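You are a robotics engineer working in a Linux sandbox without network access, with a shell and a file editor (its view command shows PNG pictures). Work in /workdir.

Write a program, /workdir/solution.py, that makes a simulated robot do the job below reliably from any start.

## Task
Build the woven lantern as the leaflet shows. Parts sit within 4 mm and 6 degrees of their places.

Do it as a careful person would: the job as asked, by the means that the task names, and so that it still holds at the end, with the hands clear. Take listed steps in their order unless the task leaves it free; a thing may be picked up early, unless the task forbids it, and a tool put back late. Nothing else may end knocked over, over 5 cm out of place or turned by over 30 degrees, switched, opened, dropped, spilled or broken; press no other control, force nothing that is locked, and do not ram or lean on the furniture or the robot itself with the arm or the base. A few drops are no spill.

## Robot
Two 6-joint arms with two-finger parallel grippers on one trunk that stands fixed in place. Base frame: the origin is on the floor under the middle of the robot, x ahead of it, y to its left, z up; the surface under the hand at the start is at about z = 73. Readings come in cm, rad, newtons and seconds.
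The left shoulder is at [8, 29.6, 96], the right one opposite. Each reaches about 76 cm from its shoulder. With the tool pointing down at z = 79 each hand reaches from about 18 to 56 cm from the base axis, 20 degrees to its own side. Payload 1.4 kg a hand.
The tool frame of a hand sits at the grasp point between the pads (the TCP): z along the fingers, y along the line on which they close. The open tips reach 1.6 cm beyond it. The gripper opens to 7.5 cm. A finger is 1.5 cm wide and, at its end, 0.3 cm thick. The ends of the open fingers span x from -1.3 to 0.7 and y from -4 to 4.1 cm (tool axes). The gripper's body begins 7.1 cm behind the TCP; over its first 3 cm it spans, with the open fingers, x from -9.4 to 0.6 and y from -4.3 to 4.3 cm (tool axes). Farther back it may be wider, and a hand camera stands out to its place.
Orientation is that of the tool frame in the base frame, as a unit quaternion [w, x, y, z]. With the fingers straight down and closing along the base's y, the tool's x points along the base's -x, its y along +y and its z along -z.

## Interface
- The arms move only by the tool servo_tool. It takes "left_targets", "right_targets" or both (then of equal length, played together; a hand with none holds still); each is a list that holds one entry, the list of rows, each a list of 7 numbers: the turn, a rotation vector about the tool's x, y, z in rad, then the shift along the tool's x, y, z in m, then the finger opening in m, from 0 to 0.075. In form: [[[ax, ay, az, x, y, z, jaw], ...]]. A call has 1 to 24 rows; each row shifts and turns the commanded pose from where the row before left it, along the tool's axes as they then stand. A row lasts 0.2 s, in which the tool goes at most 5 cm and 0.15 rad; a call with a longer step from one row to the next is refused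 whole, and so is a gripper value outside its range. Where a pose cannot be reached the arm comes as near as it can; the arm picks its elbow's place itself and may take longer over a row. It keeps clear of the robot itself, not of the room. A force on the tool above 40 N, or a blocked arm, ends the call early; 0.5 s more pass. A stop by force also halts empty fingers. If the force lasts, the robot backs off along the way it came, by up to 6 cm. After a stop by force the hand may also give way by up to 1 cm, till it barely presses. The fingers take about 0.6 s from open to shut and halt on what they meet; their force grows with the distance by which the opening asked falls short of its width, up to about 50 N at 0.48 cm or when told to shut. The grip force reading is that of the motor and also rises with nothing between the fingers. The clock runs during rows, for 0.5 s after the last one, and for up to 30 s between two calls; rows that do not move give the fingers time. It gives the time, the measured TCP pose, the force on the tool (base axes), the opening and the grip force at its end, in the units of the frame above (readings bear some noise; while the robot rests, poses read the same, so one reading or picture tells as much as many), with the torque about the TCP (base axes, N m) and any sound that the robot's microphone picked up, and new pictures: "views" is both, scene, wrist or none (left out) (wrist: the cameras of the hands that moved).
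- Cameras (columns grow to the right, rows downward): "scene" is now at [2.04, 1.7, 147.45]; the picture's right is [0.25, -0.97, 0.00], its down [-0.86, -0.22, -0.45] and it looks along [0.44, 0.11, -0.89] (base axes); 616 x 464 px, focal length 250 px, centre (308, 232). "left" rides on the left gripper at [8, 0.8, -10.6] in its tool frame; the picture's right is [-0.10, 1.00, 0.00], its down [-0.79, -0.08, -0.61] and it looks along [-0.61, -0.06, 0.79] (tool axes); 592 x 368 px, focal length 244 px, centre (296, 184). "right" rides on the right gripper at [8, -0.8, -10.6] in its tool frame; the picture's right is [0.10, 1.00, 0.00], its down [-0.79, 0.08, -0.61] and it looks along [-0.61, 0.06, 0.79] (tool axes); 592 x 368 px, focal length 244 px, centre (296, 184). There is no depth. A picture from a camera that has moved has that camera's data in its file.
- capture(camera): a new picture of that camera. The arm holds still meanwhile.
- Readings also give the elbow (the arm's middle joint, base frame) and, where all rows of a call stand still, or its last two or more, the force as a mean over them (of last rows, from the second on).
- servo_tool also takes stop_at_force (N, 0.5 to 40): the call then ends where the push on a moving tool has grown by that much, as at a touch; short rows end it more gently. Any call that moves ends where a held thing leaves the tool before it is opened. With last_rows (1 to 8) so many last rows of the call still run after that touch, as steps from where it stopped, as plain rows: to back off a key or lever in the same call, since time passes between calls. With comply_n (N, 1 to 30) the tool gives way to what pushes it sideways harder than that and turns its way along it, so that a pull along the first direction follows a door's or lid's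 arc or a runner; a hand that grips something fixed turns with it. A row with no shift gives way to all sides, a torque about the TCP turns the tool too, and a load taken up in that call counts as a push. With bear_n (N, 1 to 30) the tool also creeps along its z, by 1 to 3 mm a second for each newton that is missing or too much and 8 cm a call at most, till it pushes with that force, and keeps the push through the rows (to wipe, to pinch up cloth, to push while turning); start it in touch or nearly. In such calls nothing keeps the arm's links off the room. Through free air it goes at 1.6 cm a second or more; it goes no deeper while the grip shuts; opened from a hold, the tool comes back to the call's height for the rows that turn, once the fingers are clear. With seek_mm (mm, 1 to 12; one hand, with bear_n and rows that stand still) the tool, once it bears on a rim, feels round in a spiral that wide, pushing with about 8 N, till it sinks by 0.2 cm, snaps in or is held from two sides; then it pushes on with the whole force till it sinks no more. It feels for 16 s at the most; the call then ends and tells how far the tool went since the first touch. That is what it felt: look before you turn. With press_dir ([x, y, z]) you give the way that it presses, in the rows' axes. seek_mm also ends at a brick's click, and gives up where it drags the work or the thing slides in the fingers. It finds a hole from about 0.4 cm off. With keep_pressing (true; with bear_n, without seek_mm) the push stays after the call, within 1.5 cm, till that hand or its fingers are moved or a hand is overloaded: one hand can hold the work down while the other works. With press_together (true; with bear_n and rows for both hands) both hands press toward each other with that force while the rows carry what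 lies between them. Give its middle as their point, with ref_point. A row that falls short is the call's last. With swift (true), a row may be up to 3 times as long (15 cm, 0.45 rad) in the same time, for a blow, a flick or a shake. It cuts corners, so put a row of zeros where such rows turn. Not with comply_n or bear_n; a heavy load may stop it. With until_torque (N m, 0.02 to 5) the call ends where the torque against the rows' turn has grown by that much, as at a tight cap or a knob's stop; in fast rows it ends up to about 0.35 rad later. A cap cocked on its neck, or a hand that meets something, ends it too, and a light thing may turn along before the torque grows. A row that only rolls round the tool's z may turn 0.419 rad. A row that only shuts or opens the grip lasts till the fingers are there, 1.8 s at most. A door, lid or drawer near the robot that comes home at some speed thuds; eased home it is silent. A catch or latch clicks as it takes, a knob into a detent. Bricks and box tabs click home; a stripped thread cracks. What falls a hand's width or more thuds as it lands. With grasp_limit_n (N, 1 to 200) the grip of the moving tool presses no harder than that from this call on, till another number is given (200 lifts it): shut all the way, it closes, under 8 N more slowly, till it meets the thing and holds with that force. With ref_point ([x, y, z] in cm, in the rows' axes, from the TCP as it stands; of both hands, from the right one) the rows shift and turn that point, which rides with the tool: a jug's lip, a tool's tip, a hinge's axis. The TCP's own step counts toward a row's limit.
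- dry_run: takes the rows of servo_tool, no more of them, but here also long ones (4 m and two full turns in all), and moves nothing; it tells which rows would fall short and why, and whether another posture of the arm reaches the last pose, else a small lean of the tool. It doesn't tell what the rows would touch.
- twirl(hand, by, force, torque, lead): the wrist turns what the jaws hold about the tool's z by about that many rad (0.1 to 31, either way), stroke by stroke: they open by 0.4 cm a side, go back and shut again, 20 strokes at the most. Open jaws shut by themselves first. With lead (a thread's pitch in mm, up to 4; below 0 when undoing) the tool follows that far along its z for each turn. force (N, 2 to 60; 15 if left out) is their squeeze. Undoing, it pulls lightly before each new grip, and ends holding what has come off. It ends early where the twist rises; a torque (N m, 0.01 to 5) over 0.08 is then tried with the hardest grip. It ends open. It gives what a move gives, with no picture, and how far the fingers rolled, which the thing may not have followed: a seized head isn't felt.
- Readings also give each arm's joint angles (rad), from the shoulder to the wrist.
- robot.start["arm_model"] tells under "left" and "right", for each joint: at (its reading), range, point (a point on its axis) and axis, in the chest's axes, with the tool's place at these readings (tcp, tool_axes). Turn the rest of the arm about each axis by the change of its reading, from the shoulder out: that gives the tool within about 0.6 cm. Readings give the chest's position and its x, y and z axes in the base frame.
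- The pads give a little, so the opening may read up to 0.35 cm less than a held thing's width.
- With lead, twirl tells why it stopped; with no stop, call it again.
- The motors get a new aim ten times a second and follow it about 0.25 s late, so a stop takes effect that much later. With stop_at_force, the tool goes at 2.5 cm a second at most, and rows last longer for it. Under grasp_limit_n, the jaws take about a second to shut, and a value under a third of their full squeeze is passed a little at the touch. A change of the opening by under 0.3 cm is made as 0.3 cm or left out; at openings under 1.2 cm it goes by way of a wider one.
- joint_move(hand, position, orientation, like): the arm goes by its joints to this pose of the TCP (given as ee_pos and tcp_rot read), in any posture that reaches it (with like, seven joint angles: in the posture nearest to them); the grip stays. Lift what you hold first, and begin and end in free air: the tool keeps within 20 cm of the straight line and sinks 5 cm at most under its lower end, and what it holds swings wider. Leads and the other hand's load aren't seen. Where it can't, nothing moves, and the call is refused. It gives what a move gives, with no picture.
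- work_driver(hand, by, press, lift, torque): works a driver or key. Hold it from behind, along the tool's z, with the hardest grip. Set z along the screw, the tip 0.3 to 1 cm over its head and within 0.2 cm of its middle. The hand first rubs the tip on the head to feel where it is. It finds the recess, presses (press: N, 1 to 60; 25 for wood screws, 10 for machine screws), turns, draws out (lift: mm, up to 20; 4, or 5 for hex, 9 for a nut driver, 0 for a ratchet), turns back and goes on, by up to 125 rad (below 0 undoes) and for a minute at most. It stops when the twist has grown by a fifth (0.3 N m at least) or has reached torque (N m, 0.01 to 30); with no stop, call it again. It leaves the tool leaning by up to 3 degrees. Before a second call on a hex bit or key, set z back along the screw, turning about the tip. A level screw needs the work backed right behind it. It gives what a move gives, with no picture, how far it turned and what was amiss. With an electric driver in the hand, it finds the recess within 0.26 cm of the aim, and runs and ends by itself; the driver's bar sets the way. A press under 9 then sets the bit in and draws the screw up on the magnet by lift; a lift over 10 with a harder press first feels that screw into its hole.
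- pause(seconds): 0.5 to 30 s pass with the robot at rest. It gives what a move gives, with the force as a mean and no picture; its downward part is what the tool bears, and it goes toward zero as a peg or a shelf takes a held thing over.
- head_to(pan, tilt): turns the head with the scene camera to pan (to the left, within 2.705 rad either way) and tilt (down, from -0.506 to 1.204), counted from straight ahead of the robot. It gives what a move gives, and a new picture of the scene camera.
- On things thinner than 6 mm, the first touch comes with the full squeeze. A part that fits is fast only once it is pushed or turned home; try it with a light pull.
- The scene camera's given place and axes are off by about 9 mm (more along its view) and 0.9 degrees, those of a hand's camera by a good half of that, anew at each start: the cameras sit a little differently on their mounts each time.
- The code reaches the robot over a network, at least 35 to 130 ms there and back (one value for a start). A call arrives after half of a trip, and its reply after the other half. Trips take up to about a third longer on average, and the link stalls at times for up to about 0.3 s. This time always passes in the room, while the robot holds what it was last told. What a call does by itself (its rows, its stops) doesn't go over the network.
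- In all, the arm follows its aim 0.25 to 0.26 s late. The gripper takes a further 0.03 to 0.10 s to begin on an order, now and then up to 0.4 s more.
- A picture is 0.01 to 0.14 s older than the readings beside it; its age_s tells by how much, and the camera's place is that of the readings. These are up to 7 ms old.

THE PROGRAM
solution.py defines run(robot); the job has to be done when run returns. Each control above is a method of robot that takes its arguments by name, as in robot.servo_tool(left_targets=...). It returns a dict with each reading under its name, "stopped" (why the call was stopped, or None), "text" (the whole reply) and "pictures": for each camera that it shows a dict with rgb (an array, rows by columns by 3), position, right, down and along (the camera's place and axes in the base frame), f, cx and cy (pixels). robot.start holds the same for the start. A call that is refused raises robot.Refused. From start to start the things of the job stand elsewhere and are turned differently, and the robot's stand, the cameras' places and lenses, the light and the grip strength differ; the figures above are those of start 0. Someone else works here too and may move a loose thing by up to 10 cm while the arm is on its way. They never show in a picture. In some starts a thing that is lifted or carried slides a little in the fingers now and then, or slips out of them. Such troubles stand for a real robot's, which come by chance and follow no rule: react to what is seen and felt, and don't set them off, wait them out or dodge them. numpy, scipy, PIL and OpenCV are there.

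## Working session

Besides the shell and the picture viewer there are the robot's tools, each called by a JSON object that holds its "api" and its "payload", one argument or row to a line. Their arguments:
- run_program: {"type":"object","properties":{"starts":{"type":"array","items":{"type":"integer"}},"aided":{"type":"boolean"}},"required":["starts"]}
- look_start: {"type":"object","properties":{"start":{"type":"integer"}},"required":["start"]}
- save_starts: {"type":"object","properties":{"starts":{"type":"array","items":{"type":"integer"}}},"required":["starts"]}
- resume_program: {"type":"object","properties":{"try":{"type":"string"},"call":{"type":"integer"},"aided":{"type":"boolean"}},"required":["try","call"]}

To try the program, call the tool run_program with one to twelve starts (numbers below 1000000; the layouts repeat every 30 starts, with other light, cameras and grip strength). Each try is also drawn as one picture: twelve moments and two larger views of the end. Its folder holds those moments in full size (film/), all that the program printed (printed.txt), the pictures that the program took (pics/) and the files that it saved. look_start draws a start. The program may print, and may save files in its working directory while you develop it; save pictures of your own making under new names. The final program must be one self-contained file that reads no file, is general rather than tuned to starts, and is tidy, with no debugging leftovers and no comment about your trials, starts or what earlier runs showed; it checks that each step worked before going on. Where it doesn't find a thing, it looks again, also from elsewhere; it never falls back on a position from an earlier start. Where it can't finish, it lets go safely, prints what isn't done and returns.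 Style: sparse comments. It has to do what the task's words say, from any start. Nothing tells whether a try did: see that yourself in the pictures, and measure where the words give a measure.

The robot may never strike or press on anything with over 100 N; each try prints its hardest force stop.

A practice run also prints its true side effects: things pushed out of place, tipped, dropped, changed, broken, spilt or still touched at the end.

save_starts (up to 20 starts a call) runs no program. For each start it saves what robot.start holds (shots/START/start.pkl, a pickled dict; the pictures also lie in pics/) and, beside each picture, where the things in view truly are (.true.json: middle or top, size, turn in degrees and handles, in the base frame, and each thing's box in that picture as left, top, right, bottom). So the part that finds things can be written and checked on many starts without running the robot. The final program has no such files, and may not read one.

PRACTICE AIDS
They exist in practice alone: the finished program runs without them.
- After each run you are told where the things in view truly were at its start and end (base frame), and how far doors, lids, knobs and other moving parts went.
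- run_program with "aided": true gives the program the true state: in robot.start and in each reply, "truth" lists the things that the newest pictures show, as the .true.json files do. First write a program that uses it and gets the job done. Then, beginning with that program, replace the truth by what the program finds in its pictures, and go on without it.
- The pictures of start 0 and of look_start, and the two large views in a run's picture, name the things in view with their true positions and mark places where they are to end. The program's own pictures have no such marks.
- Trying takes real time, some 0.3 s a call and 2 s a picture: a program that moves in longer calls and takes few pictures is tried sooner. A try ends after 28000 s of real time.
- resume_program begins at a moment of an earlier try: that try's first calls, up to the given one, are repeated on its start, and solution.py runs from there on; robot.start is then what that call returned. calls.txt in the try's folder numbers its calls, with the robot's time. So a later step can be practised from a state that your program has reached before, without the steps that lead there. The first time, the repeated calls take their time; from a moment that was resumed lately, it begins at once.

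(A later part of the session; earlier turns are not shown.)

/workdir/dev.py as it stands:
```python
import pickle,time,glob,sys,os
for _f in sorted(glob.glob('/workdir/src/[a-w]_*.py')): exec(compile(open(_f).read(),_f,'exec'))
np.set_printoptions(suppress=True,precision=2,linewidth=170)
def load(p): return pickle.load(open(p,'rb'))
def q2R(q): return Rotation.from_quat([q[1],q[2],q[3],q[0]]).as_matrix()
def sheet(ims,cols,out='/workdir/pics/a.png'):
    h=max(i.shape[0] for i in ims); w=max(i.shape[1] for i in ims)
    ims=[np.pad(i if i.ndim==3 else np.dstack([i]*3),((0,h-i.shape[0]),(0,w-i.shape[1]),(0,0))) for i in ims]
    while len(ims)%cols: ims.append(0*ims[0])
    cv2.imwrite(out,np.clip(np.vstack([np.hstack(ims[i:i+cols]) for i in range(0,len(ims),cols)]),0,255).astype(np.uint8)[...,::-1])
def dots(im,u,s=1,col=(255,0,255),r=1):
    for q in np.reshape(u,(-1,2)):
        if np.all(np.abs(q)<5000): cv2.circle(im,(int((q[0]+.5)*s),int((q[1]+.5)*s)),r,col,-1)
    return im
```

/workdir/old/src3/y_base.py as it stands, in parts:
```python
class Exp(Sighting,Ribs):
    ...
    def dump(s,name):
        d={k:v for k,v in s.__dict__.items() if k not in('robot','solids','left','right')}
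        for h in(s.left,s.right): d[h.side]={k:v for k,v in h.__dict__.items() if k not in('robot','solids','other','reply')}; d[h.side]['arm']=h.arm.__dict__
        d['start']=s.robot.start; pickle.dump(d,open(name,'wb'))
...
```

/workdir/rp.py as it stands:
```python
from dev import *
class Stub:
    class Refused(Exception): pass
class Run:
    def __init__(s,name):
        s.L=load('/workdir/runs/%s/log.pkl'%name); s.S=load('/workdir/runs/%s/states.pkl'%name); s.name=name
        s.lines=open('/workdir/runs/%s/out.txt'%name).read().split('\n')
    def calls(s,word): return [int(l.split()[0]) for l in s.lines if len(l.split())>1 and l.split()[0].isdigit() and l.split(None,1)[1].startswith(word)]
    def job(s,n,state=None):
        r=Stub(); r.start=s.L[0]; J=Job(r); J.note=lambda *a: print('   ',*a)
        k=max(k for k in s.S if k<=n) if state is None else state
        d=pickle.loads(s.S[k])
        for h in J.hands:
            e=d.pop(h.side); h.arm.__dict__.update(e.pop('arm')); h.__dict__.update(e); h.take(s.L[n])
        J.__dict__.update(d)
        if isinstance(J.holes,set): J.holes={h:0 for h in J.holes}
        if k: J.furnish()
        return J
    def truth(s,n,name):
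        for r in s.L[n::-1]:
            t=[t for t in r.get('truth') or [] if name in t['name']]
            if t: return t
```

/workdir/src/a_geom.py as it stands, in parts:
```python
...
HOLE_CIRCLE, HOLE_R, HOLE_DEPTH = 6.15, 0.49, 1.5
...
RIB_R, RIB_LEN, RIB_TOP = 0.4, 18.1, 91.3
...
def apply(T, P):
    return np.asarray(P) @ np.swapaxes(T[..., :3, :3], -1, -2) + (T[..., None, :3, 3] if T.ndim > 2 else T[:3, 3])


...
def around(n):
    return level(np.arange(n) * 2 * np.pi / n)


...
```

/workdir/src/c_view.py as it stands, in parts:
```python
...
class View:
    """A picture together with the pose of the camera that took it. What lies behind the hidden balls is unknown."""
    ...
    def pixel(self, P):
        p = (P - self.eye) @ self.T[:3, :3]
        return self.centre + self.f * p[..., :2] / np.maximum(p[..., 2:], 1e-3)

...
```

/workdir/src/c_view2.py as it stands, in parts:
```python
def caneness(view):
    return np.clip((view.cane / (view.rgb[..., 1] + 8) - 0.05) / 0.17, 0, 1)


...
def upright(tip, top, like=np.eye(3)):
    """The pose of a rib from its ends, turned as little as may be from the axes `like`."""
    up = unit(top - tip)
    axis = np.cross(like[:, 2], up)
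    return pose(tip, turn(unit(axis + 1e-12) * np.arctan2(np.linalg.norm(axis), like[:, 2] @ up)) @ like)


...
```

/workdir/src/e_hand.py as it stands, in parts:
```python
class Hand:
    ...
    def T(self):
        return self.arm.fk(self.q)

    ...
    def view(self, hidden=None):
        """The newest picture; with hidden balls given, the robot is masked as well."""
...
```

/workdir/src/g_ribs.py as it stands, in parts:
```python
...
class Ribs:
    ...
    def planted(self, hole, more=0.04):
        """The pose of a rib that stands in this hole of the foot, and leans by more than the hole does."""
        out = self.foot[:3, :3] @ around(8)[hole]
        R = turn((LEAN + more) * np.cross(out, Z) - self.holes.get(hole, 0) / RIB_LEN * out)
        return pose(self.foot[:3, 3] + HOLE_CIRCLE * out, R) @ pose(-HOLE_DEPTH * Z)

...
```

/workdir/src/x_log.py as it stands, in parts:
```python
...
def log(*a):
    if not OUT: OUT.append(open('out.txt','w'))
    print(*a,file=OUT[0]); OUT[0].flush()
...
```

View /workdir/runs/032_start74/film.png

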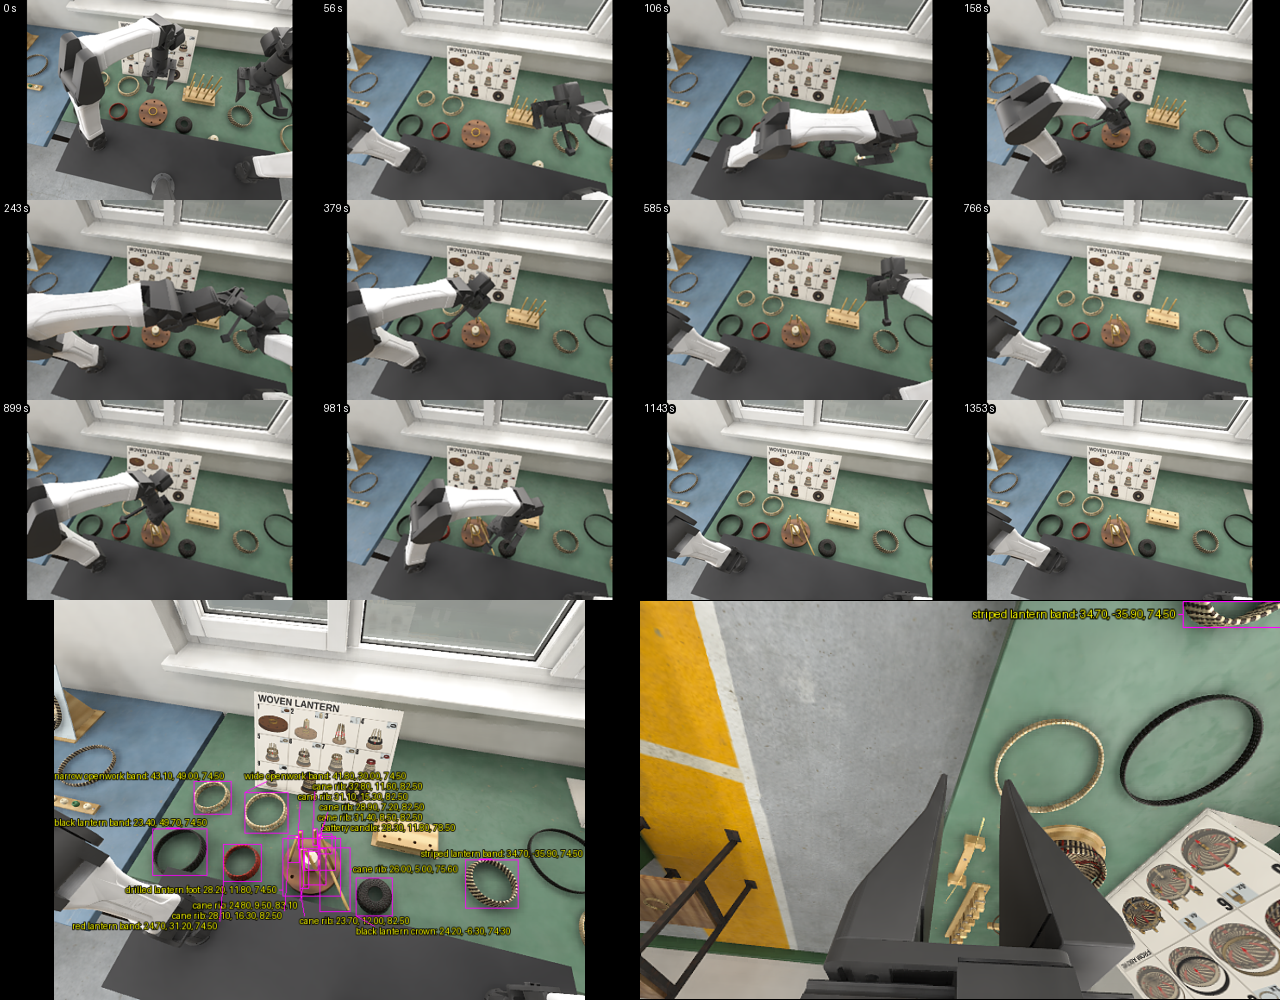

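```bash
cd /workdir && grep -E "^[0-9]+ (count|over|STEP|felt|rack|offer|TROUBLE)" runs/032_start74/out.txt | awk '$1<500' | cut -c1-170; cat tr2.py
```

```text
0 STEP get_bearings
9 STEP add_candle
24 TROUBLE add_candle the candle is not in the fingers
31 count [] []
66 STEP add_rib
67 rack left 3 [-0.3   0.47 18.09] 1.4501325422691096
73 TROUBLE add_rib the rib is not in the fingers
81 count [] []
95 offer left [ 0.43 -0.   -0.7 ] [0.02 0.   0.02] 1.4093338158703044
105 offer right [-0.58  0.73  0.06] [0.   0.   0.01] 1.465134235874212
112 over 7 6.98 [-0.01 -0.2  -0.  ] 1.0 [ 3.93  0.   16.89] [-0.49  0.02 -0.66] 0.84 True
131 count [7] [-0.27]
131 STEP add_rib
132 rack left 2 [-0.14  0.44 18.09] 1.3826653198776864
140 over 6 0.56 [ 0.13 -0.14 -0.  ] 1.0 [ 3.33 -0.08 16.73] [-0.86  0.02 -0.87] 0.48 True
150 over 6 0.63 [-0.   -0.12 -0.  ] 1.0 [ 4.59 -0.04 16.3 ] [-0.97  0.02 -0.92] 0.8 True
171 count [6, 7] [0.33 0.3 ]
171 STEP add_rib
172 rack left 7 [-0.35  0.51 18.09] 1.6962511859739158
180 over 0 0.57 [ 0.18  0.17 -0.  ] 1.0 [ 4.68  0.02 16.65] [-0.47  0.04 -0.7 ] 0.97 True
195 over 0 0.53 [ 0.12 -0.03 -0.  ] 1.0 [ 4.8  -0.   16.63] [-0.48  0.07 -0.68] 0.94 True
202 felt 0.4156582822095526
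214 over 0 0.5 [ 0.11 -0.09 -0.  ] 1.0 [ 5.75  0.02 16.26] [-0.56  0.07 -0.7 ] 0.93 True
233 count [0, 6, 7] [-0.26  0.24  0.22]
233 STEP add_rib
235 rack right 0 [-0.    0.03 18.1 ] 2.0
243 offer right [-0.69  1.01  0.02] [0.   0.   0.01] 1.4670159641644192
252 over 5 0.78 [-0.08 -0.19 -0.  ] 1.0 [ 3.17 -0.   17.08] [-0.39  0.01 -0.66] 0.86 True
263 over 5 0.8 [ 0.03 -0.22 -0.  ] 1.0 [ 3.68 -0.01 16.86] [-0.47  0.02 -0.76] 0.88 True
274 over 5 0.79 [-0.11 -0.22 -0.  ] 1.0 [ 3.28 -0.05 17.02] [-0.44  0.03 -0.69] 0.8 True
285 over 5 0.63 [-0.12 -0.18 -0.  ] 1.0 [ 4.16 -0.01 16.8 ] [-0.51  0.02 -0.69] 0.9 True
295 over 5 0.66 [-0.12 -0.17 -0.  ] 1.0 [ 4.21  0.01 16.89] [-0.5   0.02 -0.59] 0.89 True
315 count [0, 5, 6, 7] [-0.45  0.15  0.38  0.24]
315 STEP add_rib
317 rack right 1 [ 0.11  0.02 18.1 ] 1.604086627187984
324 offer right [-0.52  0.76  0.03] [-0. -0.  0.] 1.446582395583059
332 over 1 0.73 [ 0.02  0.15 -0.  ] 1.0 [ 3.93  0.   16.6 ] [-0.4   0.04 -0.98] 0.94 True
349 count [0, 1, 5, 6, 7] [-0.7  -0.55  0.37  0.44  0.13]
349 STEP add_rib
351 rack right 4 [-0.06 -0.02 18.1 ] 1.9993917145307794
360 offer right [-0.79  0.86  0.16] [0.   0.   0.01] 1.2742336758635031
367 over 4 0.53 [-0.09 -0.12 -0.  ] 1.0 [ 3.92  0.14 16.55] [-0.56  0.01 -0.99] 0.52 True
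387 count [0, 4, 5, 6, 7] [-0.66  0.23  0.41  0.58  0.26]
387 STEP add_rib
421 TROUBLE add_rib the fingers missed a rib
428 count [0, 1, 3, 4, 5, 6, 7] [-0.82 -0.26  1.42 -0.14 -1.7   0.39 -0.57]
430 rack right 5 [ 0.1  -0.02 18.1 ] 1.998634346922229
437 offer right [-0.5   0.87  0.1 ] [0.   0.   0.01] 1.4756445576075263
445 over 2 0.55 [-0.22  0.08 -0.  ] 1.0 [ 4.26  0.02 16.66] [-0.41  0.03 -0.82] 0.76 True
454 over 2 0.53 [-0.06  0.16 -0.  ] 1.0 [ 4.3  0.  16.6] [-0.43  0.04 -0.87] 0.75 True
472 count [0, 1, 2, 3, 4, 6, 7] [-0.95 -0.48 -0.15  1.14 -0.23  0.57 -0.65]
472 STEP add_rib
475 rack right 6 [ 0.12  0.09 18.1 ] 1.9981666283345083
482 offer right [-0.27  0.54  0.13] [-0.   -0.    0.01] 1.621430567514643
489 over 5 0.71 [-0.23 -0.23  0.  ] 0.21 [ 4.24  0.   16.51] [-0.55 -0.   -0.94] 0.65 True
489 TROUBLE add_rib a hole of the foot is not in its place
496 TROUBLE add_rib the rib is not in the fingers
from rp import *
R=Run(sys.argv[1]); last={}
for i,r in enumerate(R.L):
    T=r.get('truth') or []
    for t in T:
        if 'foot' in t['name']: foot=np.array(t['centre']); yaw=np.radians(t['yaw'])
    out=[]
    for t in T:
        d=np.array(t['centre'])-foot
        if 'rib' in t['name'] and 4<np.hypot(*d[:2])<5.5 and abs(d[2]-8)<0.3:
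            a=heading(d)-yaw; k=int(np.round(a/(np.pi/4)))%8; o=level(yaw+k*np.pi/4)
            e=np.round([d@o-4.84,d@np.cross(Z,o)],2)
            if k not in last or np.abs(e-last[k]).max()>0.02: out.append('%d:%s'%(k,e)); last[k]=e
    if out: print(i,foot[:2],' '.join(out),[l[:40] for l in R.lines if l.startswith('%d '%i)][:1])
```

```bash
cd /workdir && python3 - <<'EOF'
from rp import *
R=Run('032_start74'); last={}
for n,r in enumerate(R.L):
    if n<60: continue
    for t in r.get('truth') or []:
        if 'foot' in t['name'] or 'rib' in t['name']:
            c=np.array(t['centre'])
            if 'foot' in t['name']:
                k=(tuple(c),t['yaw'])
                if k!=last.get('f'): print(n,'FOOT',c,t['yaw'],t.get('tilt'))
                last['f']=k
    ribs=sorted((tuple(t['centre']),t.get('tilt')) for t in r.get('truth') or [] if 'rib' in t['name'] and t['centre'][2]<84 and t['centre'][0]<38)
    odd=[x for x in ribs if abs(x[0][2]-82.5)>0.15]
    if odd!=last.get('o') and n>330 and n<500 and ribs: print(n,len(ribs),odd)
    if ribs: last['o']=odd
EOF
```

```text
60 FOOT [27.9 11.6 74.5] 95.0 0
339 5 [((31.1, 15.1, 83.9), 171)]
340 5 [((31.2, 15.1, 83.7), 171)]
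341 5 [((31.2, 15.1, 83.4), 170)]
342 5 [((31.2, 15.0, 83.2), 170)]
343 5 [((31.2, 15.1, 83.0), 170)]
344 5 [((31.2, 15.0, 82.7), 169)]
345 5 []
375 6 [((23.2, 11.0, 83.8), 170)]
376 6 [((23.2, 11.0, 83.4), 170)]
377 6 [((23.3, 10.9, 83.2), 169)]
378 6 [((23.3, 11.0, 82.9), 169)]
379 6 [((23.3, 11.0, 82.7), 168)]
380 6 []
400 FOOT [28.2 11.8 74.5] 93.0 0
400 6 [((24.1, 9.1, 83.3), 167)]
401 6 [((24.5, 9.3, 83.2), 165)]
402 6 [((24.6, 9.4, 83.2), 165)]
450 6 [((24.6, 9.4, 83.2), 164)]
452 6 [((24.6, 9.4, 83.1), 164)]
461 7 [((24.6, 9.4, 83.1), 164), ((28.1, 16.5, 83.7), 170)]
462 7 [((24.6, 9.4, 83.1), 164), ((28.1, 16.5, 83.4), 169)]
463 7 [((24.6, 9.4, 83.1), 164), ((28.2, 16.4, 83.1), 169)]
464 7 [((24.7, 9.4, 83.1), 164), ((28.2, 16.4, 82.9), 169)]
465 7 [((24.7, 9.4, 83.1), 164)]
469 7 [((24.8, 9.5, 83.1), 164)]
470 7 [((24.8, 9.5, 83.1), 163)]
496 8 [((24.8, 9.5, 83.1), 163), ((26.0, 5.0, 75.6), 90)]
```

```bash
cd /workdir && awk '($1>=140 && $1<=163)||($1>=252 && $1<=308)' runs/032_start74/out.txt | cut -c1-120; cat t37.py
```

```text
140 over 6 0.56 [ 0.13 -0.14 -0.  ] 1.0 [ 3.33 -0.08 16.73] [-0.86  0.02 -0.87] 0.48 True
142    in 1.07 1.2 [ 0.06 -0.3   0.05] 0.6
143    in 1.07 1.16 [ 0.04 -0.01  0.  ] -0.0
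144    in 0.72 0.93 [-0.08  0.17 -0.03] 0.1
145    in 0.37 0.49 [-0.16  0.16 -0.03] 1.9
146    in 0.37 0.57 [-0.13  0.06 -0.01] 0.9
147    in 0.12 0.48 [ 0.06 -0.12  0.02] 7.1
150 over 6 0.63 [-0.   -0.12 -0.  ] 1.0 [ 4.59 -0.04 16.3 ] [-0.97  0.02 -0.92] 0.8 True
152    in 0.81 0.96 [ 0.11 -0.27  0.05] 0.1
153    in 0.81 0.93 [-0.02 -0.15  0.02] 0.1
154    in 0.46 0.67 [-0.04 -0.09  0.01] 0.7
155    in 0.21 0.39 [-0.12  0.12 -0.02] -0.1
156    in 0.21 0.39 [-0.12  0.12 -0.02] 0.5
157    in 0.21 0.33 [-0.06  0.   -0.  ] 0.1
158    in -0.04 0.17 [ 0.1   0.08 -0.01] 1.1
159    in -0.04 0.14 [ 0.05 -0.08  0.01] 1.7
160    in -0.29 -0.02 [ 0.19 -0.18  0.03] 0.5
161    in -0.54 -0.39 [ 0.1  -0.05  0.01] 0.1
162    in -0.79 -0.63 [ 0.05 -0.06  0.01] -0.5
163    in -1.04 -0.79 [ 0.09 -0.06  0.01] 1.1
252 over 5 0.78 [-0.08 -0.19 -0.  ] 1.0 [ 3.17 -0.   17.08] [-0.39  0.01 -0.66] 0.86 True
254    in 1.3 1.3 [ 0.08 -0.24  0.02] -0.1
255    in 1.3 1.29 [ 0.07  0.01 -0.01] -0.4
256    in 0.95 1.03 [-0.07  0.12 -0.01] 0.6
257    in 0.6 0.65 [-0.14  0.14 -0.  ] 0.8
258    in 0.6 0.65 [-0.1  0.1 -0. ] 0.1
259    in 0.35 0.44 [-0.06 -0.08  0.02] -0.1
260    in 0.1 0.34 [-0.16  0.06  0.01] 6.0
263 over 5 0.8 [ 0.03 -0.22 -0.  ] 1.0 [ 3.68 -0.01 16.86] [-0.47  0.02 -0.76] 0.88 True
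265    in 0.94 1.05 [ 0.25 -0.1  -0.01] 0.4
266    in 0.94 0.83 [-0.08  0.11 -0.01] 1.0
267    in 0.59 0.68 [ 0.13 -0.12  0.  ] 0.6
268    in 0.34 0.44 [-0.13 -0.18  0.04] 0.2
269    in 0.34 0.45 [-0.1  -0.16  0.03] -0.4
270    in 0.34 0.48 [ 0.04 -0.06  0.  ] -0.4
271    in 0.09 0.3 [-0.04  0.01  0.  ] 4.1
274 over 5 0.79 [-0.11 -0.22 -0.  ] 1.0 [ 3.28 -0.05 17.02] [-0.44  0.03 -0.69] 0.8 True
276    in 1.28 1.36 [ 0.15 -0.23  0.01] 0.3
277    in 1.28 1.34 [ 0.09 -0.05 -0.  ] 1.0
278    in 0.93 1.09 [-0.12  0.13 -0.  ] 0.8
279    in 0.58 0.71 [-0.01  0.12 -0.01] 0.4
280    in 0.23 0.35 [-0.07  0.01  0.01] 0.2
281    in -0.02 0.08 [-0.1  -0.08  0.02] 0.6
282    in -0.27 -0.06 [-0.02  0.07 -0.01] 6.4
285 over 5 0.63 [-0.12 -0.18 -0.  ] 1.0 [ 4.16 -0.01 16.8 ] [-0.51  0.02 -0.69] 0.9 True
287    in 0.9 0.97 [ 0.01 -0.04  0.  ] 0.9
288    in 0.55 0.68 [ 0.12 -0.11  0.  ] 1.6
289    in 0.3 0.45 [ 0.07 -0.07  0.  ] 0.9
290    in 0.05 0.15 [-0.14  0.14 -0.  ] 0.9
291    in 0.05 0.19 [-0.05  0.08 -0.01] 0.9
292    in -0.2 0.15 [-0.05  0.01  0.  ] 6.8
295 over 5 0.66 [-0.12 -0.17 -0.  ] 1.0 [ 4.21  0.01 16.89] [-0.5   0.02 -0.59] 0.89 True
297    in 1.28 1.27 [ 0.2  -0.13 -0.  ] 1.4
298    in 0.93 0.99 [-0.04  0.08 -0.01] 0.5
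299    in 0.58 0.63 [-0.21  0.23 -0.01] 0.5
300    in 0.58 0.56 [-0.    0.07 -0.01] -0.5
301    in 0.33 0.4 [-0.06 -0.07  0.02] 0.2
302    in 0.08 0.14 [ 0.08 -0.03 -0.  ] 0.2
303    in -0.17 -0.05 [ 0.09 -0.13  0.01] 0.2
304    in -0.42 -0.34 [ 0.18 -0.01 -0.02] -0.1
305    in -0.67 -0.61 [ 0.15 -0.02 -0.01] -0.1
306    in -0.92 -0.9 [ 0.09  0.03 -0.01] 0.7
307    in -1.17 -1.06 [ 0.12  0.03 -0.02] 0.3
308    in -1.42 -1.32 [ 0.14 -0.01 -0.01] 0.2
from rp import *
import glob,os
ims=[]
for name in sorted(os.listdir('runs')):
    if not os.path.exists('runs/%s/states.pkl'%name) or name<'024': continue
    R=Run(name); ov=R.calls('over'); o=[]
    for n in ov:
        l=[x for x in R.lines if x.startswith('%d over'%n)][0]
        i=R.lines.index(l)+1; last=None
        while i<len(R.lines) and R.lines[i].split()[1:2]==['in']: last=R.lines[i]; i+=1
        if last is None: continue
        m=int(last.split()[0]); t=[t for t in R.L[m].get('truth') or [] if 'rib' in t['name'] and 82.6<t['centre'][2]<84.6 and abs(t['centre'][1]-R.truth(m,'foot')[0]['centre'][1])<6]
        o.append('%.2f/%s'%(-float(last.split()[3]),'%.1f'%(83.95-t[0]['centre'][2]) if t else 'in'))
    print(name,' '.join(o))
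```

```bash
cd /workdir && cat src/c_view2.py; sed -n '/^387/,/^403/p' runs/032_start74/out.txt | cut -c1-160; sed -n '398,403p' runs/032_start74/calls.txt | cut -c1-200
```

```text
def caneness(view):
    return np.clip((view.cane / (view.rgb[..., 1] + 8) - 0.05) / 0.17, 0, 1)


def rib_score(view, image, tops, tips):
    """How well ribs with these ends match the picture: along their length, at the top and at the tip."""
    down = unit(tips - tops)[..., None, :]
    tops, tips = tops[..., None, :], tips[..., None, :]

    def mean(P):
        values = view.look(image, P)
        return np.nansum(values, -1) / np.maximum(np.isfinite(values).sum(-1), 1)

    def facing(end, side):
        face = RIB_R * np.cross(side, down)
        return end + face * np.sign(np.sum(face * (view.eye - end), -1, keepdims=True))

    body = tops + down * np.linspace(0.5, np.linalg.norm(tips - tops, axis=-1).max() - 0.5, 16)[:, None]
    side, steps = unit(np.cross(down, body - view.eye)), np.array([0.15, 0.35, 0.6])[:, None] * down
    length = sum(mean(body + 0.2 * s * side) - mean(body + 0.62 * s * side) for s in (-1, 1)) / 2
    top, tip = facing(tops, side[..., :1, :]), facing(tips, side[..., -1:, :])
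    return length, mean(top + steps) - mean(top - steps), mean(tip - 2 * steps) - mean(tip + 2 * steps)


def rib_outline(shown, top=True):
    """The outline of a rib whose origin is its tip, from `shown` cm above the tip upward."""
    def outline(view, eye, reach):
        face = unit(eye * [1, 1, 0])
        side, out = np.cross(Z, face), level(heading(face) + np.linspace(-0.8, 0.8, 7))
        axis = np.linspace(shown + 0.6, RIB_LEN - 2.5, 30)[:, None] * Z
        for s in (-1, 1):
            yield view.cane, 8, axis + s * RIB_R * side, Z + 0 * axis, -s * side + 0 * axis
        if top:
            yield view.rgb[..., 2], 12, (RIB_R - 0.07) * out + RIB_LEN * Z, np.cross(Z, out), Z + 0 * out
        if shown == 0:
            yield view.cane, 8, (RIB_R - 0.03) * out + 0.1 * Z, np.cross(Z, out), Z + 0 * out
    return outline


def upright(tip, top, like=np.eye(3)):
    """The pose of a rib from its ends, turned as little as may be from the axes `like`."""
    up = unit(top - tip)
    axis = np.cross(like[:, 2], up)
    return pose(tip, turn(unit(axis + 1e-12) * np.arctan2(np.linalg.norm(axis), like[:, 2] @ up)) @ like)


def fit_rib(views, guess, outline, *how):
    T, _, quality = fit_outline(views, guess, outline, *how)
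    return upright(T[:3, 3], apply(T, Z), guess[:3, :3]), quality


def find_standing_rib(view, rib, reach=1.4):
    """The pose of a rib whose tip is known, as at the bottom of a hole, and how sure that is."""
    lean = np.mgrid[-reach:reach + 0.01:0.07, -reach:reach + 0.01:0.07].reshape(2, -1).T
    tip, tops = rib[:3, 3], apply(rib, np.c_[lean, np.full(len(lean), RIB_LEN)])
    length, top, _ = rib_score(view, caneness(view), tops, (tops + tip) / 2)
    best = np.argmax(length + top - 0.3 * np.linalg.norm(lean, axis=1))
    guess = upright(tip, tops[best], rib[:3, :3])
    T = fit_rib([view], guess, rib_outline(5), (4, 3, 2), [0.02] * 3 + [0.1, 0.1, 0.01])[0]
    return T, min(length[best] + top[best], 2 * length[best] + 0.5)


def find_end_face(view, rib):
    """How far a held rib's top lies beyond where it is thought: there the yellow cane turns grey."""
    slides = np.arange(-1.9, 1.9, 0.03)
    front = 0.95 * RIB_R * level(heading(apply(inv(rib), view.eye)) + np.array([[-0.4], [0], [0.4]]))
    red, blue = (view.look(view.rgb[..., k], apply(rib, front + (RIB_LEN + slides[:, None]) * Z)).mean(0) for k in (0, 2))
    greyer, lighter = (v[10:] - v[:-10] for v in (np.log((blue + 10) / (red + 10)), np.log(blue + 20)))
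    edge = greyer + 0.7 * np.maximum(lighter, 0) > 0.13 + 1.5 / (blue[:-10] + 10)
    return slides[10 + edge.argmax()] if edge.any() else np.nan


def find_held_rib(view, tool, held):
    """The rib's pose in the tool frame, the fit's quality, and whether its top is about where `held` has it."""
    slide = find_end_face(view, tool @ held)
    swing, across = np.mgrid[-0.3:0.3:0.008, -0.02:0.021:0.008].reshape(2, -1)
    up = Rotation.from_rotvec(np.c_[across, swing, 0 * swing]).apply(held[:3, 2])
    tops, image = apply(held, (RIB_LEN - 1) * Z) + (1 + np.nan_to_num(slide)) * up, caneness(view)
    image[:80] *= np.clip(view.red[:80] / 30 - 2, 0, 1)
    length, _, tip = rib_score(view, image, apply(tool, tops), apply(tool, tops - RIB_LEN * up))
    best = np.argmax(length + tip - 0.5 * np.abs(swing))
    guess = tool @ upright(tops[best] - RIB_LEN * up[best], tops[best], held[:3, :3])
    T, quality = fit_rib([view], guess, rib_outline(0, False), (3, 2, 2), [0.02] * 3 + [0.03] * 3, (RIB_LEN - 1) * Z)
    return inv(tool) @ T, min(quality, tip[best]), abs(slide) < 0.75


def find_offered_rib(views, rib):
    """The pose of a rib that the other hand holds out, from pictures of its free end, and how sure that is."""
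    images = [caneness(view) for view in views]

    def scores(tops):
        return np.mean([rib_score(view, image, tops, tops - 5 * rib[:3, 2]) for view, image in zip(views, images)], 0)

    tops = apply(rib, np.mgrid[-2.5:2.51:0.12, -2.5:2.51:0.12, 0:1].reshape(3, -1).T + (RIB_LEN - 1.5) * Z)
    tops = tops[scores(tops)[0].argmax()] + np.arange(-1, 4, 0.1)[:, None] * rib[:3, 2]
    length, top, _ = scores(tops)
    best = np.argmax(length + top)
    guess = shifted(rib, tops[best] - apply(rib, RIB_LEN * Z))
    T = fit_rib(views, guess, rib_outline(8, False), (6, 4, 3, 2), [0.05] * 3 + [0.3] * 3, (RIB_LEN - 1) * Z)[0]
    return T @ pose(((tops[best] - apply(T, RIB_LEN * Z)) @ T[:3, 2]) * Z), length[best] + top[best]


def bare_cane(view):
    return caneness(view) * (view.green < 10)


def search_lying_rib(view, near, reach):
    """The best line of cane near a place: its match, and its ends as if it lay on the table."""
    steps, image, lines = np.arange(-reach - 10, reach + 10, 0.2), bare_cane(view).astype(np.float32), []
    grid = np.stack(np.meshgrid(steps, steps, [0]), -1)[:, :, 0]
    for yaw in np.arange(0, np.pi, 0.03):
        P = [*near[:2], TABLE + RIB_R] + grid @ turn(yaw * Z).T
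        flat = cv2.remap(image, view.pixel(P).astype(np.float32), None, cv2.INTER_LINEAR, borderValue=np.nan)
        ridge = np.fmax((flat + np.roll(flat, 1, 0)) / 2 - np.maximum(np.roll(flat, 5, 0), np.roll(flat, -4, 0)), 0)
        score = cv2.blur(ridge, (int(RIB_LEN / 0.2), 1)) * (np.linalg.norm(grid, axis=-1) < reach) * (P[..., 0] > 12)
        lines.append((score.max(), P.reshape(-1, 3)[score.argmax()] + np.outer([-0.5, 0.5], RIB_LEN * level(yaw))))
    return max(lines, key=lambda found: found[0])


def find_lying_rib(views, near):
    """The pose of a rib that lies or leans near a place, from pictures from several sides, and its match."""
    scores, ends = zip(*(search_lying_rib(view, near, 7) for view in views))
    planes = [(score * unit(np.cross(*(pair - view.eye))), view.eye) for view, score, pair in zip(views, scores, ends)]
    first = ends[np.argmax(scores)]

    def misses(x):
        pair = x.reshape(2, 3)
        return np.r_[np.ravel([(pair - eye) @ normal for normal, eye in planes]), 0.02 * (pair - first).ravel()]

    tip, top = least_squares(misses, first.ravel(), loss="soft_l1", f_scale=0.05).x.reshape(2, 3)
    up, half = unit(top - tip), RIB_LEN / 2
    middles = (tip + top) / 2 + np.arange(-6, 6, 0.1)[:, None] * up
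    matches = [rib_score(view, bare_cane(view), middles + half * up, middles - half * up) for view in views]
    length, *at_ends = np.mean(matches, 0)
    best = np.argmax(4 * length + sum(at_ends))
    return upright(middles[best] - half * up, middles[best] + half * up), min(np.median(scores), 1.3 * length[best])


def find_hole(view, hole):
    grid = hole + np.mgrid[-1:1.01:0.1, -1:1.01:0.1, 0:1].reshape(3, -1).T[:, None]
    contrast = np.nanmean(np.nan_to_num(view.look(view.red, grid + 0.7 * around(12)), nan=100), 1)
    contrast -= np.nan_to_num(view.look(view.red, grid + 0.25 * around(6)), nan=255).mean(1)
    outline = lambda *_: [(view.red, 25, *rim(np.zeros(3), HOLE_R, 24))]
    T, _, quality = fit_outline([view], pose(grid[contrast.argmax(), 0]), outline, (3, 2, 2), [1e-4] * 3 + [0.3, 0.3, 1e-3])
    return T[:3, 3], quality


387 count [0, 4, 5, 6, 7] [-0.66  0.23  0.41  0.58  0.26]
387 STEP add_rib
388 stray? [40.  6.] 0.29 [ 39.01 -11.79]
389 stray? [40. 24.] 0.45 [31.84  9.29]
392 stray left 0.19 0 [32.39  5.86 68.45 35.05 15.17 53.16]
397 stray right 0.22 0 [26.43  2.27 76.4  26.06 12.23 61.3 ]
399 stray? [22.  6.] 0.87 [38.77 12.45]
402 stray left 0.32 0 [30.18 13.55 87.79 33.32 16.97 70.3 ]
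407 stray right 0.09 0 [28.9  14.38 57.76 43.53 25.05 57.77]
410 stray? [22. 24.] 0.18 [35.23 12.2 ]
411 stray? [ 40. -12.] 0.43 [ 39.25 -14.61]
415 stray right 0.47 0.31 [ 38.37 -23.66  75.7   38.57  -5.56  75.7 ]
421 TROUBLE add_rib the fingers missed a rib
426 survey {'narrow openwork band': array([42., 48.]), 'wide openwork band': array([41.2, 29.6]), 'striped band': array([ 35.6, -36.8]), 'crown': array([24.4, -
427 foot [-0.    0.   -0.04  0.4   0.21  0.16] 0.59375
428 count [0, 1, 3, 4, 5, 6, 7] [-0.82 -0.26  1.42 -0.14 -1.7   0.39 -0.57]
430 rack right 5 [ 0.1  -0.02 18.1 ] 1.998634346922229
437 offer right [-0.5   0.87  0.1 ] [0.   0.   0.01] 1.4756445576075263
445 over 2 0.55 [-0.22  0.08 -0.  ] 1.0 [ 4.26  0.02 16.66] [-0.41  0.03 -0.82] 0.76 True
447    in 1.34 1.16 [-0.01 -0.11 -0.02] 1.2
448    in 0.99 0.85 [-0.09  0.04  0.01] 0.3
449    in 0.64 0.52 [-0.11  0.01  0.  ] -0.1
450    in 0.39 0.29 [-0.12 -0.02 -0.  ] 2.3
451    in 0.14 0.21 [-0.08  0.07  0.01] 7.4
454 over 2 0.53 [-0.06  0.16 -0.  ] 1.0 [ 4.3  0.  16.6] [-0.43  0.04 -0.87] 0.75 True
456    in 1.23 1.25 [ 0.12 -0.16 -0.03] 0.1
457    in 0.88 0.92 [-0.06 -0.06 -0.01] -0.2
458    in 0.53 0.58 [-0.03 -0.01 -0.  ] 0.3
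459    in 0.28 0.34 [-0.07  0.03  0.  ] 0.2
460    in 0.03 0.11 [ 0.04 -0.09 -0.01] 1.5
461    in -0.22 -0.22 [-0.03  0.14  0.02] 0.1
462    in -0.47 -0.48 [-0.08  0.03  0.01] -0.0
463    in -0.72 -0.81 [-0.08 -0.04 -0.01] 0.7
464    in -0.97 -0.96 [-0.08 -0.06 -0.01] -0.1
465    in -1.22 -1.26 [-0.09 -0.    0.  ] 0.0
466    in -1.47 -1.38 [-0.    0.04  0.01] 5.1
467    top [ 0.   -0.27 -0.06]
468    top [ 0.04 -0.17 -0.04]
469    top [-0.01  0.1   0.02]
472 count [0, 1, 2, 3, 4, 6, 7] [-0.95 -0.48 -0.15  1.14 -0.23  0.57 -0.65]
472 STEP add_rib
475 rack right 6 [ 0.12  0.09 18.1 ] 1.9981666283345083
482 offer right [-0.27  0.54  0.13] [-0.   -0.    0.01] 1.621430567514643
489 over 5 0.71 [-0.23 -0.23  0.  ] 0.21 [ 4.24  0.   16.51] [-0.55 -0.   -0.94] 0.65 True
489 TROUBLE add_rib a hole of the foot is not in its place
494 survey {'narrow openwork band': array([42., 48.]), 'wide openwork band': array([41.2, 29.2]), 'striped band': array([ 35.6, -36.8]), 'crown': array([24.4, -
495 foot [ 0.   -0.    0.01  0.1  -0.01  0.23] 0.45089285714285715
  # 496 servo_tool None ['heard: thud, thud']
496 TROUBLE add_rib the rib is not in the fingers
501 survey {'narrow openwork band': array([42., 48.]), 'wide openwork band': array([41.2, 29.2]), 'striped band': array([ 35.6, -36.8]), 'crown': array([24.4, -
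502 foot [-0.   -0.   -0.   -0.08 -0.07  0.22] 0.4375
503 count [0, 1, 2, 3, 4, 6, 7] [-0.8   0.47 -0.21  1.01 -0.38  0.87 -0.43]
504 stray? [40.  6.] 0.28 [ 39.21 -11.79]
505 stray? [40. 24.] 0.12 [30.5   9.68]
506 stray? [22.  6.] 0.48 [20.63 -0.94]
511 stray right 0.34 0 [18.16 -0.53 75.9  32.78 10.14 75.9 ]
516 stray left 0.38 0 [17.41 -1.35 76.48 31.92  9.46 76.73]
517 stray? [22. 24.] 0.14 [29.28 12.37]
518 stray? [ 40. -12.] 0.48 [ 39.04 -14.22]
522 stray right 0.54 0.25 [ 38.38 -23.36  75.63  38.58  -5.26  75.63]
528 TROUBLE add_rib the fingers missed a rib
533 survey {'narrow openwork band': array([42., 48.]), 'wide openwork band': array([41.2, 29.2]), 'striped band': array([ 35.6, -36.8]), 'crown': array([24.4, -
534 foot [ 0.    0.   -0.   -0.14  0.05  0.12] 0.4107142857142857
535 count [0, 1, 2, 3, 4, 6, 7] [-0.78  0.45 -0.25  1.   -0.38  0.88 -0.44]
536 stray? [40.  6.] 0.28 [ 39.01 -11.79]
537 stray? [40. 24.] 0.14 [30.42 10.48]
538 stray? [22.  6.] 0.48 [20.74 -1.1 ]
543 stray right 0.34 0 [18.   -0.63 75.52 32.35 10.33 74.38]
548 stray left 0.37 0 [17.26 -1.34 76.7  31.89  9.33 76.7 ]
549 stray? [22. 24.] 0.14 [20.94 12.56]
550 stray? [ 40. -12.] 0.45 [ 39.04 -14.22]
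554 stray right 0.45 0.2 [ 38.48 -23.56  75.59  38.68  -5.46  75.59]
560 TROUBLE add_rib the fingers missed a rib
564 survey {'narrow openwork band': array([42., 48.]), 'wide openwork band': array([41.2, 29.2]), 'crown': array([24.4, -6.8]), 'striped band': array([ 35.6, -3
565 foot [ 0.    0.   -0.    0.01 -0.03  0.16] 0.44642857142857145
566 count [0, 1, 2, 3, 4, 6, 7] [-0.77  0.52 -0.24  0.99 -0.39  0.88 -0.46]
567 stray? [40.  6.] 0.33 [ 39.01 -11.79]
568 stray? [40. 24.] 0.14 [30.45 10.4 ]
569 stray? [22.  6.] 0.47 [20.58 -1.22]
574 stray right 0.36 0 [18.11 -0.67 75.64 32.45 10.3  74.49]
578 stray left 0.37 0 [17.28 -1.35 76.68 31.9   9.31 76.68]
579 stray? [22. 24.] 0.14 [21.04 11.42]
580 stray? [ 40. -12.] 0.43 [ 39.25 -14.41]
584 stray right 0.43 0.31 [ 38.38 -23.36  75.69  38.58  -5.26  75.69]
590 TROUBLE add_rib the fingers missed a rib
594 survey {'narrow openwork band': array([42., 48.]), 'wide openwork band': array([41.2, 29.6]), 'crown': array([24.4, -6.8]), 'striped band': array([ 35.6, -3
595 foot [-0.    0.    0.    0.07  0.07  0.16] 0.4017857142857143
596 count [0, 1, 2, 3, 4, 6, 7] [-0.78  0.44 -0.23  0.98 -0.39  0.9  -0.43]
597 stray? [40.  6.] 0.28 [ 38.81 -11.79]
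598 stray? [40. 24.] 0.15 [30.43 10.6 ]
599 stray? [22.  6.] 0.47 [20.63 -0.94]
604 stray right 0.36 0 [17.96 -0.62 75.54 32.52 10.11 74.8 ]
608 stray left 0.0 0 [  1.38 -14.32  74.55  15.02  -2.69  77.05]
609 stray? [22. 24.] 0.13 [29.15 12.44]
610 stray? [ 40. -12.] 0.44 [ 39.05 -14.42]
614 stray right 0.51 0.32 [ 38.35 -23.66  75.71  38.55  -5.56  75.71]
620 TROUBLE add_rib the fingers missed a rib
398 678.6 s servo_tool
399 683.2 s servo_tool
400 687.2 s servo_tool
401 690.9 s servo_tool
402 693.1 s servo_tool
403 697.6 s servo_tool
```

```bash
cd /workdir && cat > t47.py <<'EOF'
from rp import *
import re
R=Run(sys.argv[1]); ims=[]
for n in map(int,sys.argv[2:]):
    J=R.job(n); h=J.left; v=h.view(); l=[x for x in R.lines if x.startswith('%d over'%n)][0]
    a=[np.array(x.split(),float) for x in re.findall(r'\[([^\]]*)\]',l)]; hole=int(l.split()[2])
    rib=h.T@upright(a[1],a[2]); m=apply(J.planted(hole),HOLE_DEPTH*Z)+a[0]
    c=v.pixel((m+rib[:3,3])/2).round().astype(int); x0,y0=max(c[0]-35,0),max(c[1]-30,0); s=6
    im=cv2.resize(v.rgb[y0:y0+70,x0:x0+70].astype(np.uint8),None,fx=s,fy=s,interpolation=cv2.INTER_CUBIC)
    dots(im,v.pixel(m+HOLE_R*around(16))-[x0,y0],s); dots(im,v.pixel(apply(rib,RIB_R*around(16)))-[x0,y0],s,(0,255,255)); ims.append(im)
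sheet(ims,4)
EOF
python3 t47.py 032_start74 140 150 180 252 263 274 285 295
```

```text
(no output)
```

View /workdir/pics/a.png

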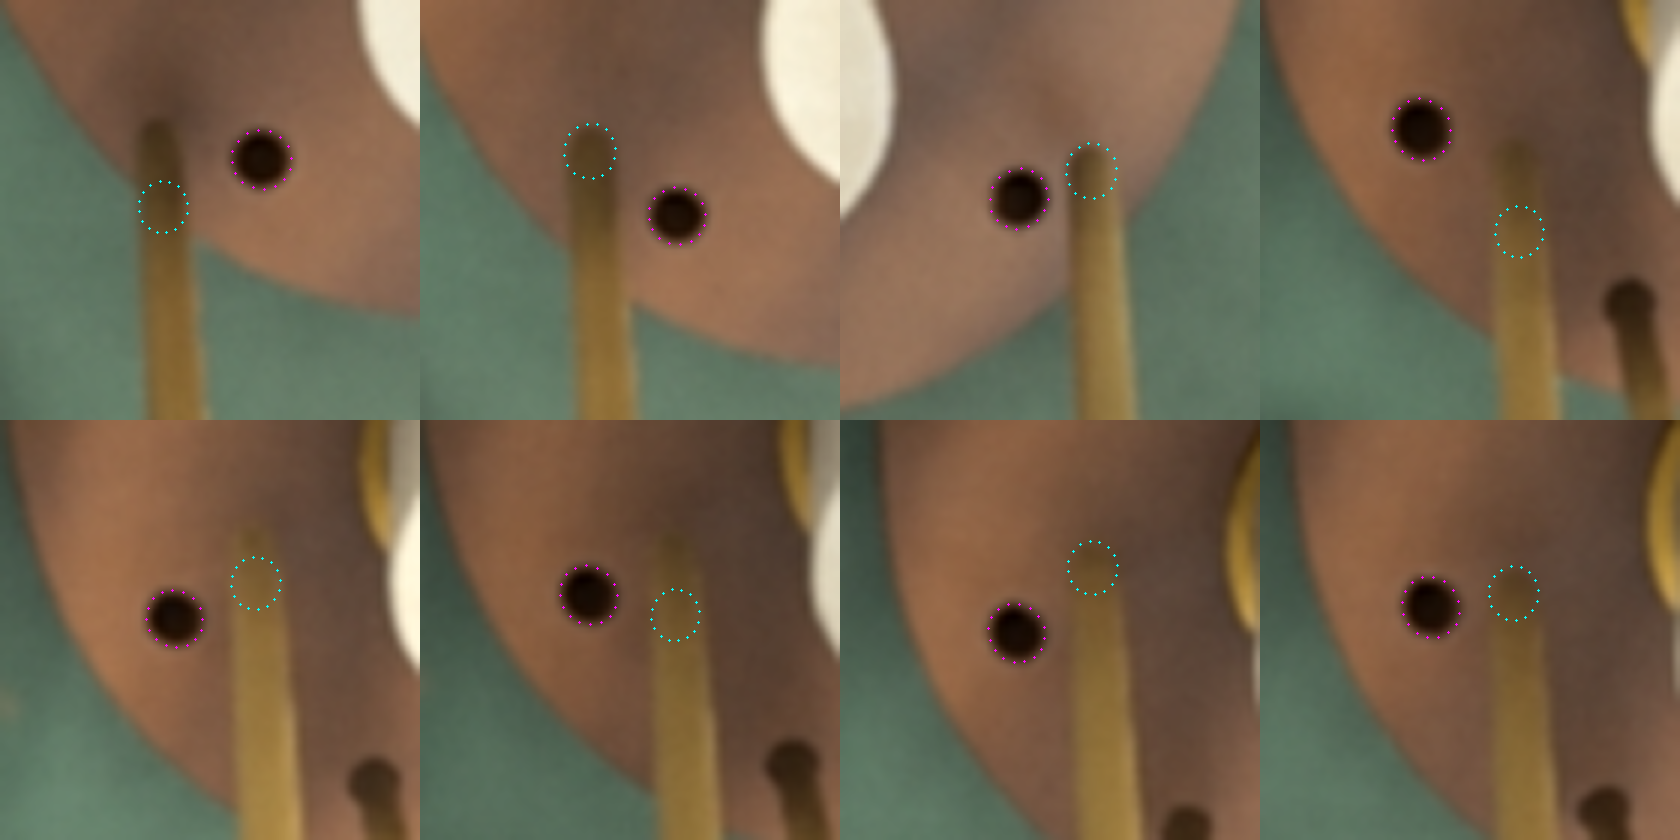

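```bash
cd /workdir && cat > t48.py <<'EOF'
# collect hover views
from rp import *
import re
S=[]
for name in sorted(os.listdir('runs')):
    if not os.path.exists('runs/%s/states.pkl'%name) or name<'020' or name[:3]=='030': continue
    R=Run(name)
    for l in R.lines:
        if l.split()[1:2]!=['over']: continue
        n=int(l.split()[0]); J=R.job(n); h=J.left
        if not h.calibrated: continue
        a=[np.array(x.split(),float) for x in re.findall(r'\[([^\]]*)\]',l)]; hole=int(l.split()[2])
        if len(a)<3: continue
        m=apply(J.planted(hole),HOLE_DEPTH*Z)+a[0]
        S.append(dict(name=name[:3]+name[9:]+':%d'%n,pic=h.reply['pictures']['left'],T=h.T,mount=h.mount,table=h.table,held=upright(a[1],a[2]),mouth=m))
pickle.dump(S,open('hover.pkl','wb')); print(len(S))
EOF
python3 t48.py; cat > t49.py <<'EOF'
from dev import *
S=load('hover.pkl'); ims=[]
pick=[s for s in S if s['name'].startswith('03274')][1:9]+S[3::14]
for s in pick[:16]:
    v=View(s['pic'],s['T']@s['mount'],s['table']); c=v.pixel(apply(s['T'],s['held'][:3,3])).round().astype(int); x0,y0=max(c[0]-25,0),max(c[1]-25,0)
    L=np.log(v.rgb+4); cut=lambda a:cv2.resize(np.clip(a[y0:y0+50,x0:x0+50],0,255).astype(np.uint8),None,fx=4,fy=4,interpolation=cv2.INTER_CUBIC)
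    g=lambda a:np.dstack([a]*3)
    yel=2*L[...,1]-L[...,0]-L[...,2]; t=np.log(s['table']+4); yel=yel-(2*t[1]-t[0]-t[2])
    ims.append(np.vstack([cut(v.rgb),cut(g(255*caneness(v))),cut(g(170+250*yel))]))
sheet(ims,8)
EOF
python3 t49.py
```

```text
150
```

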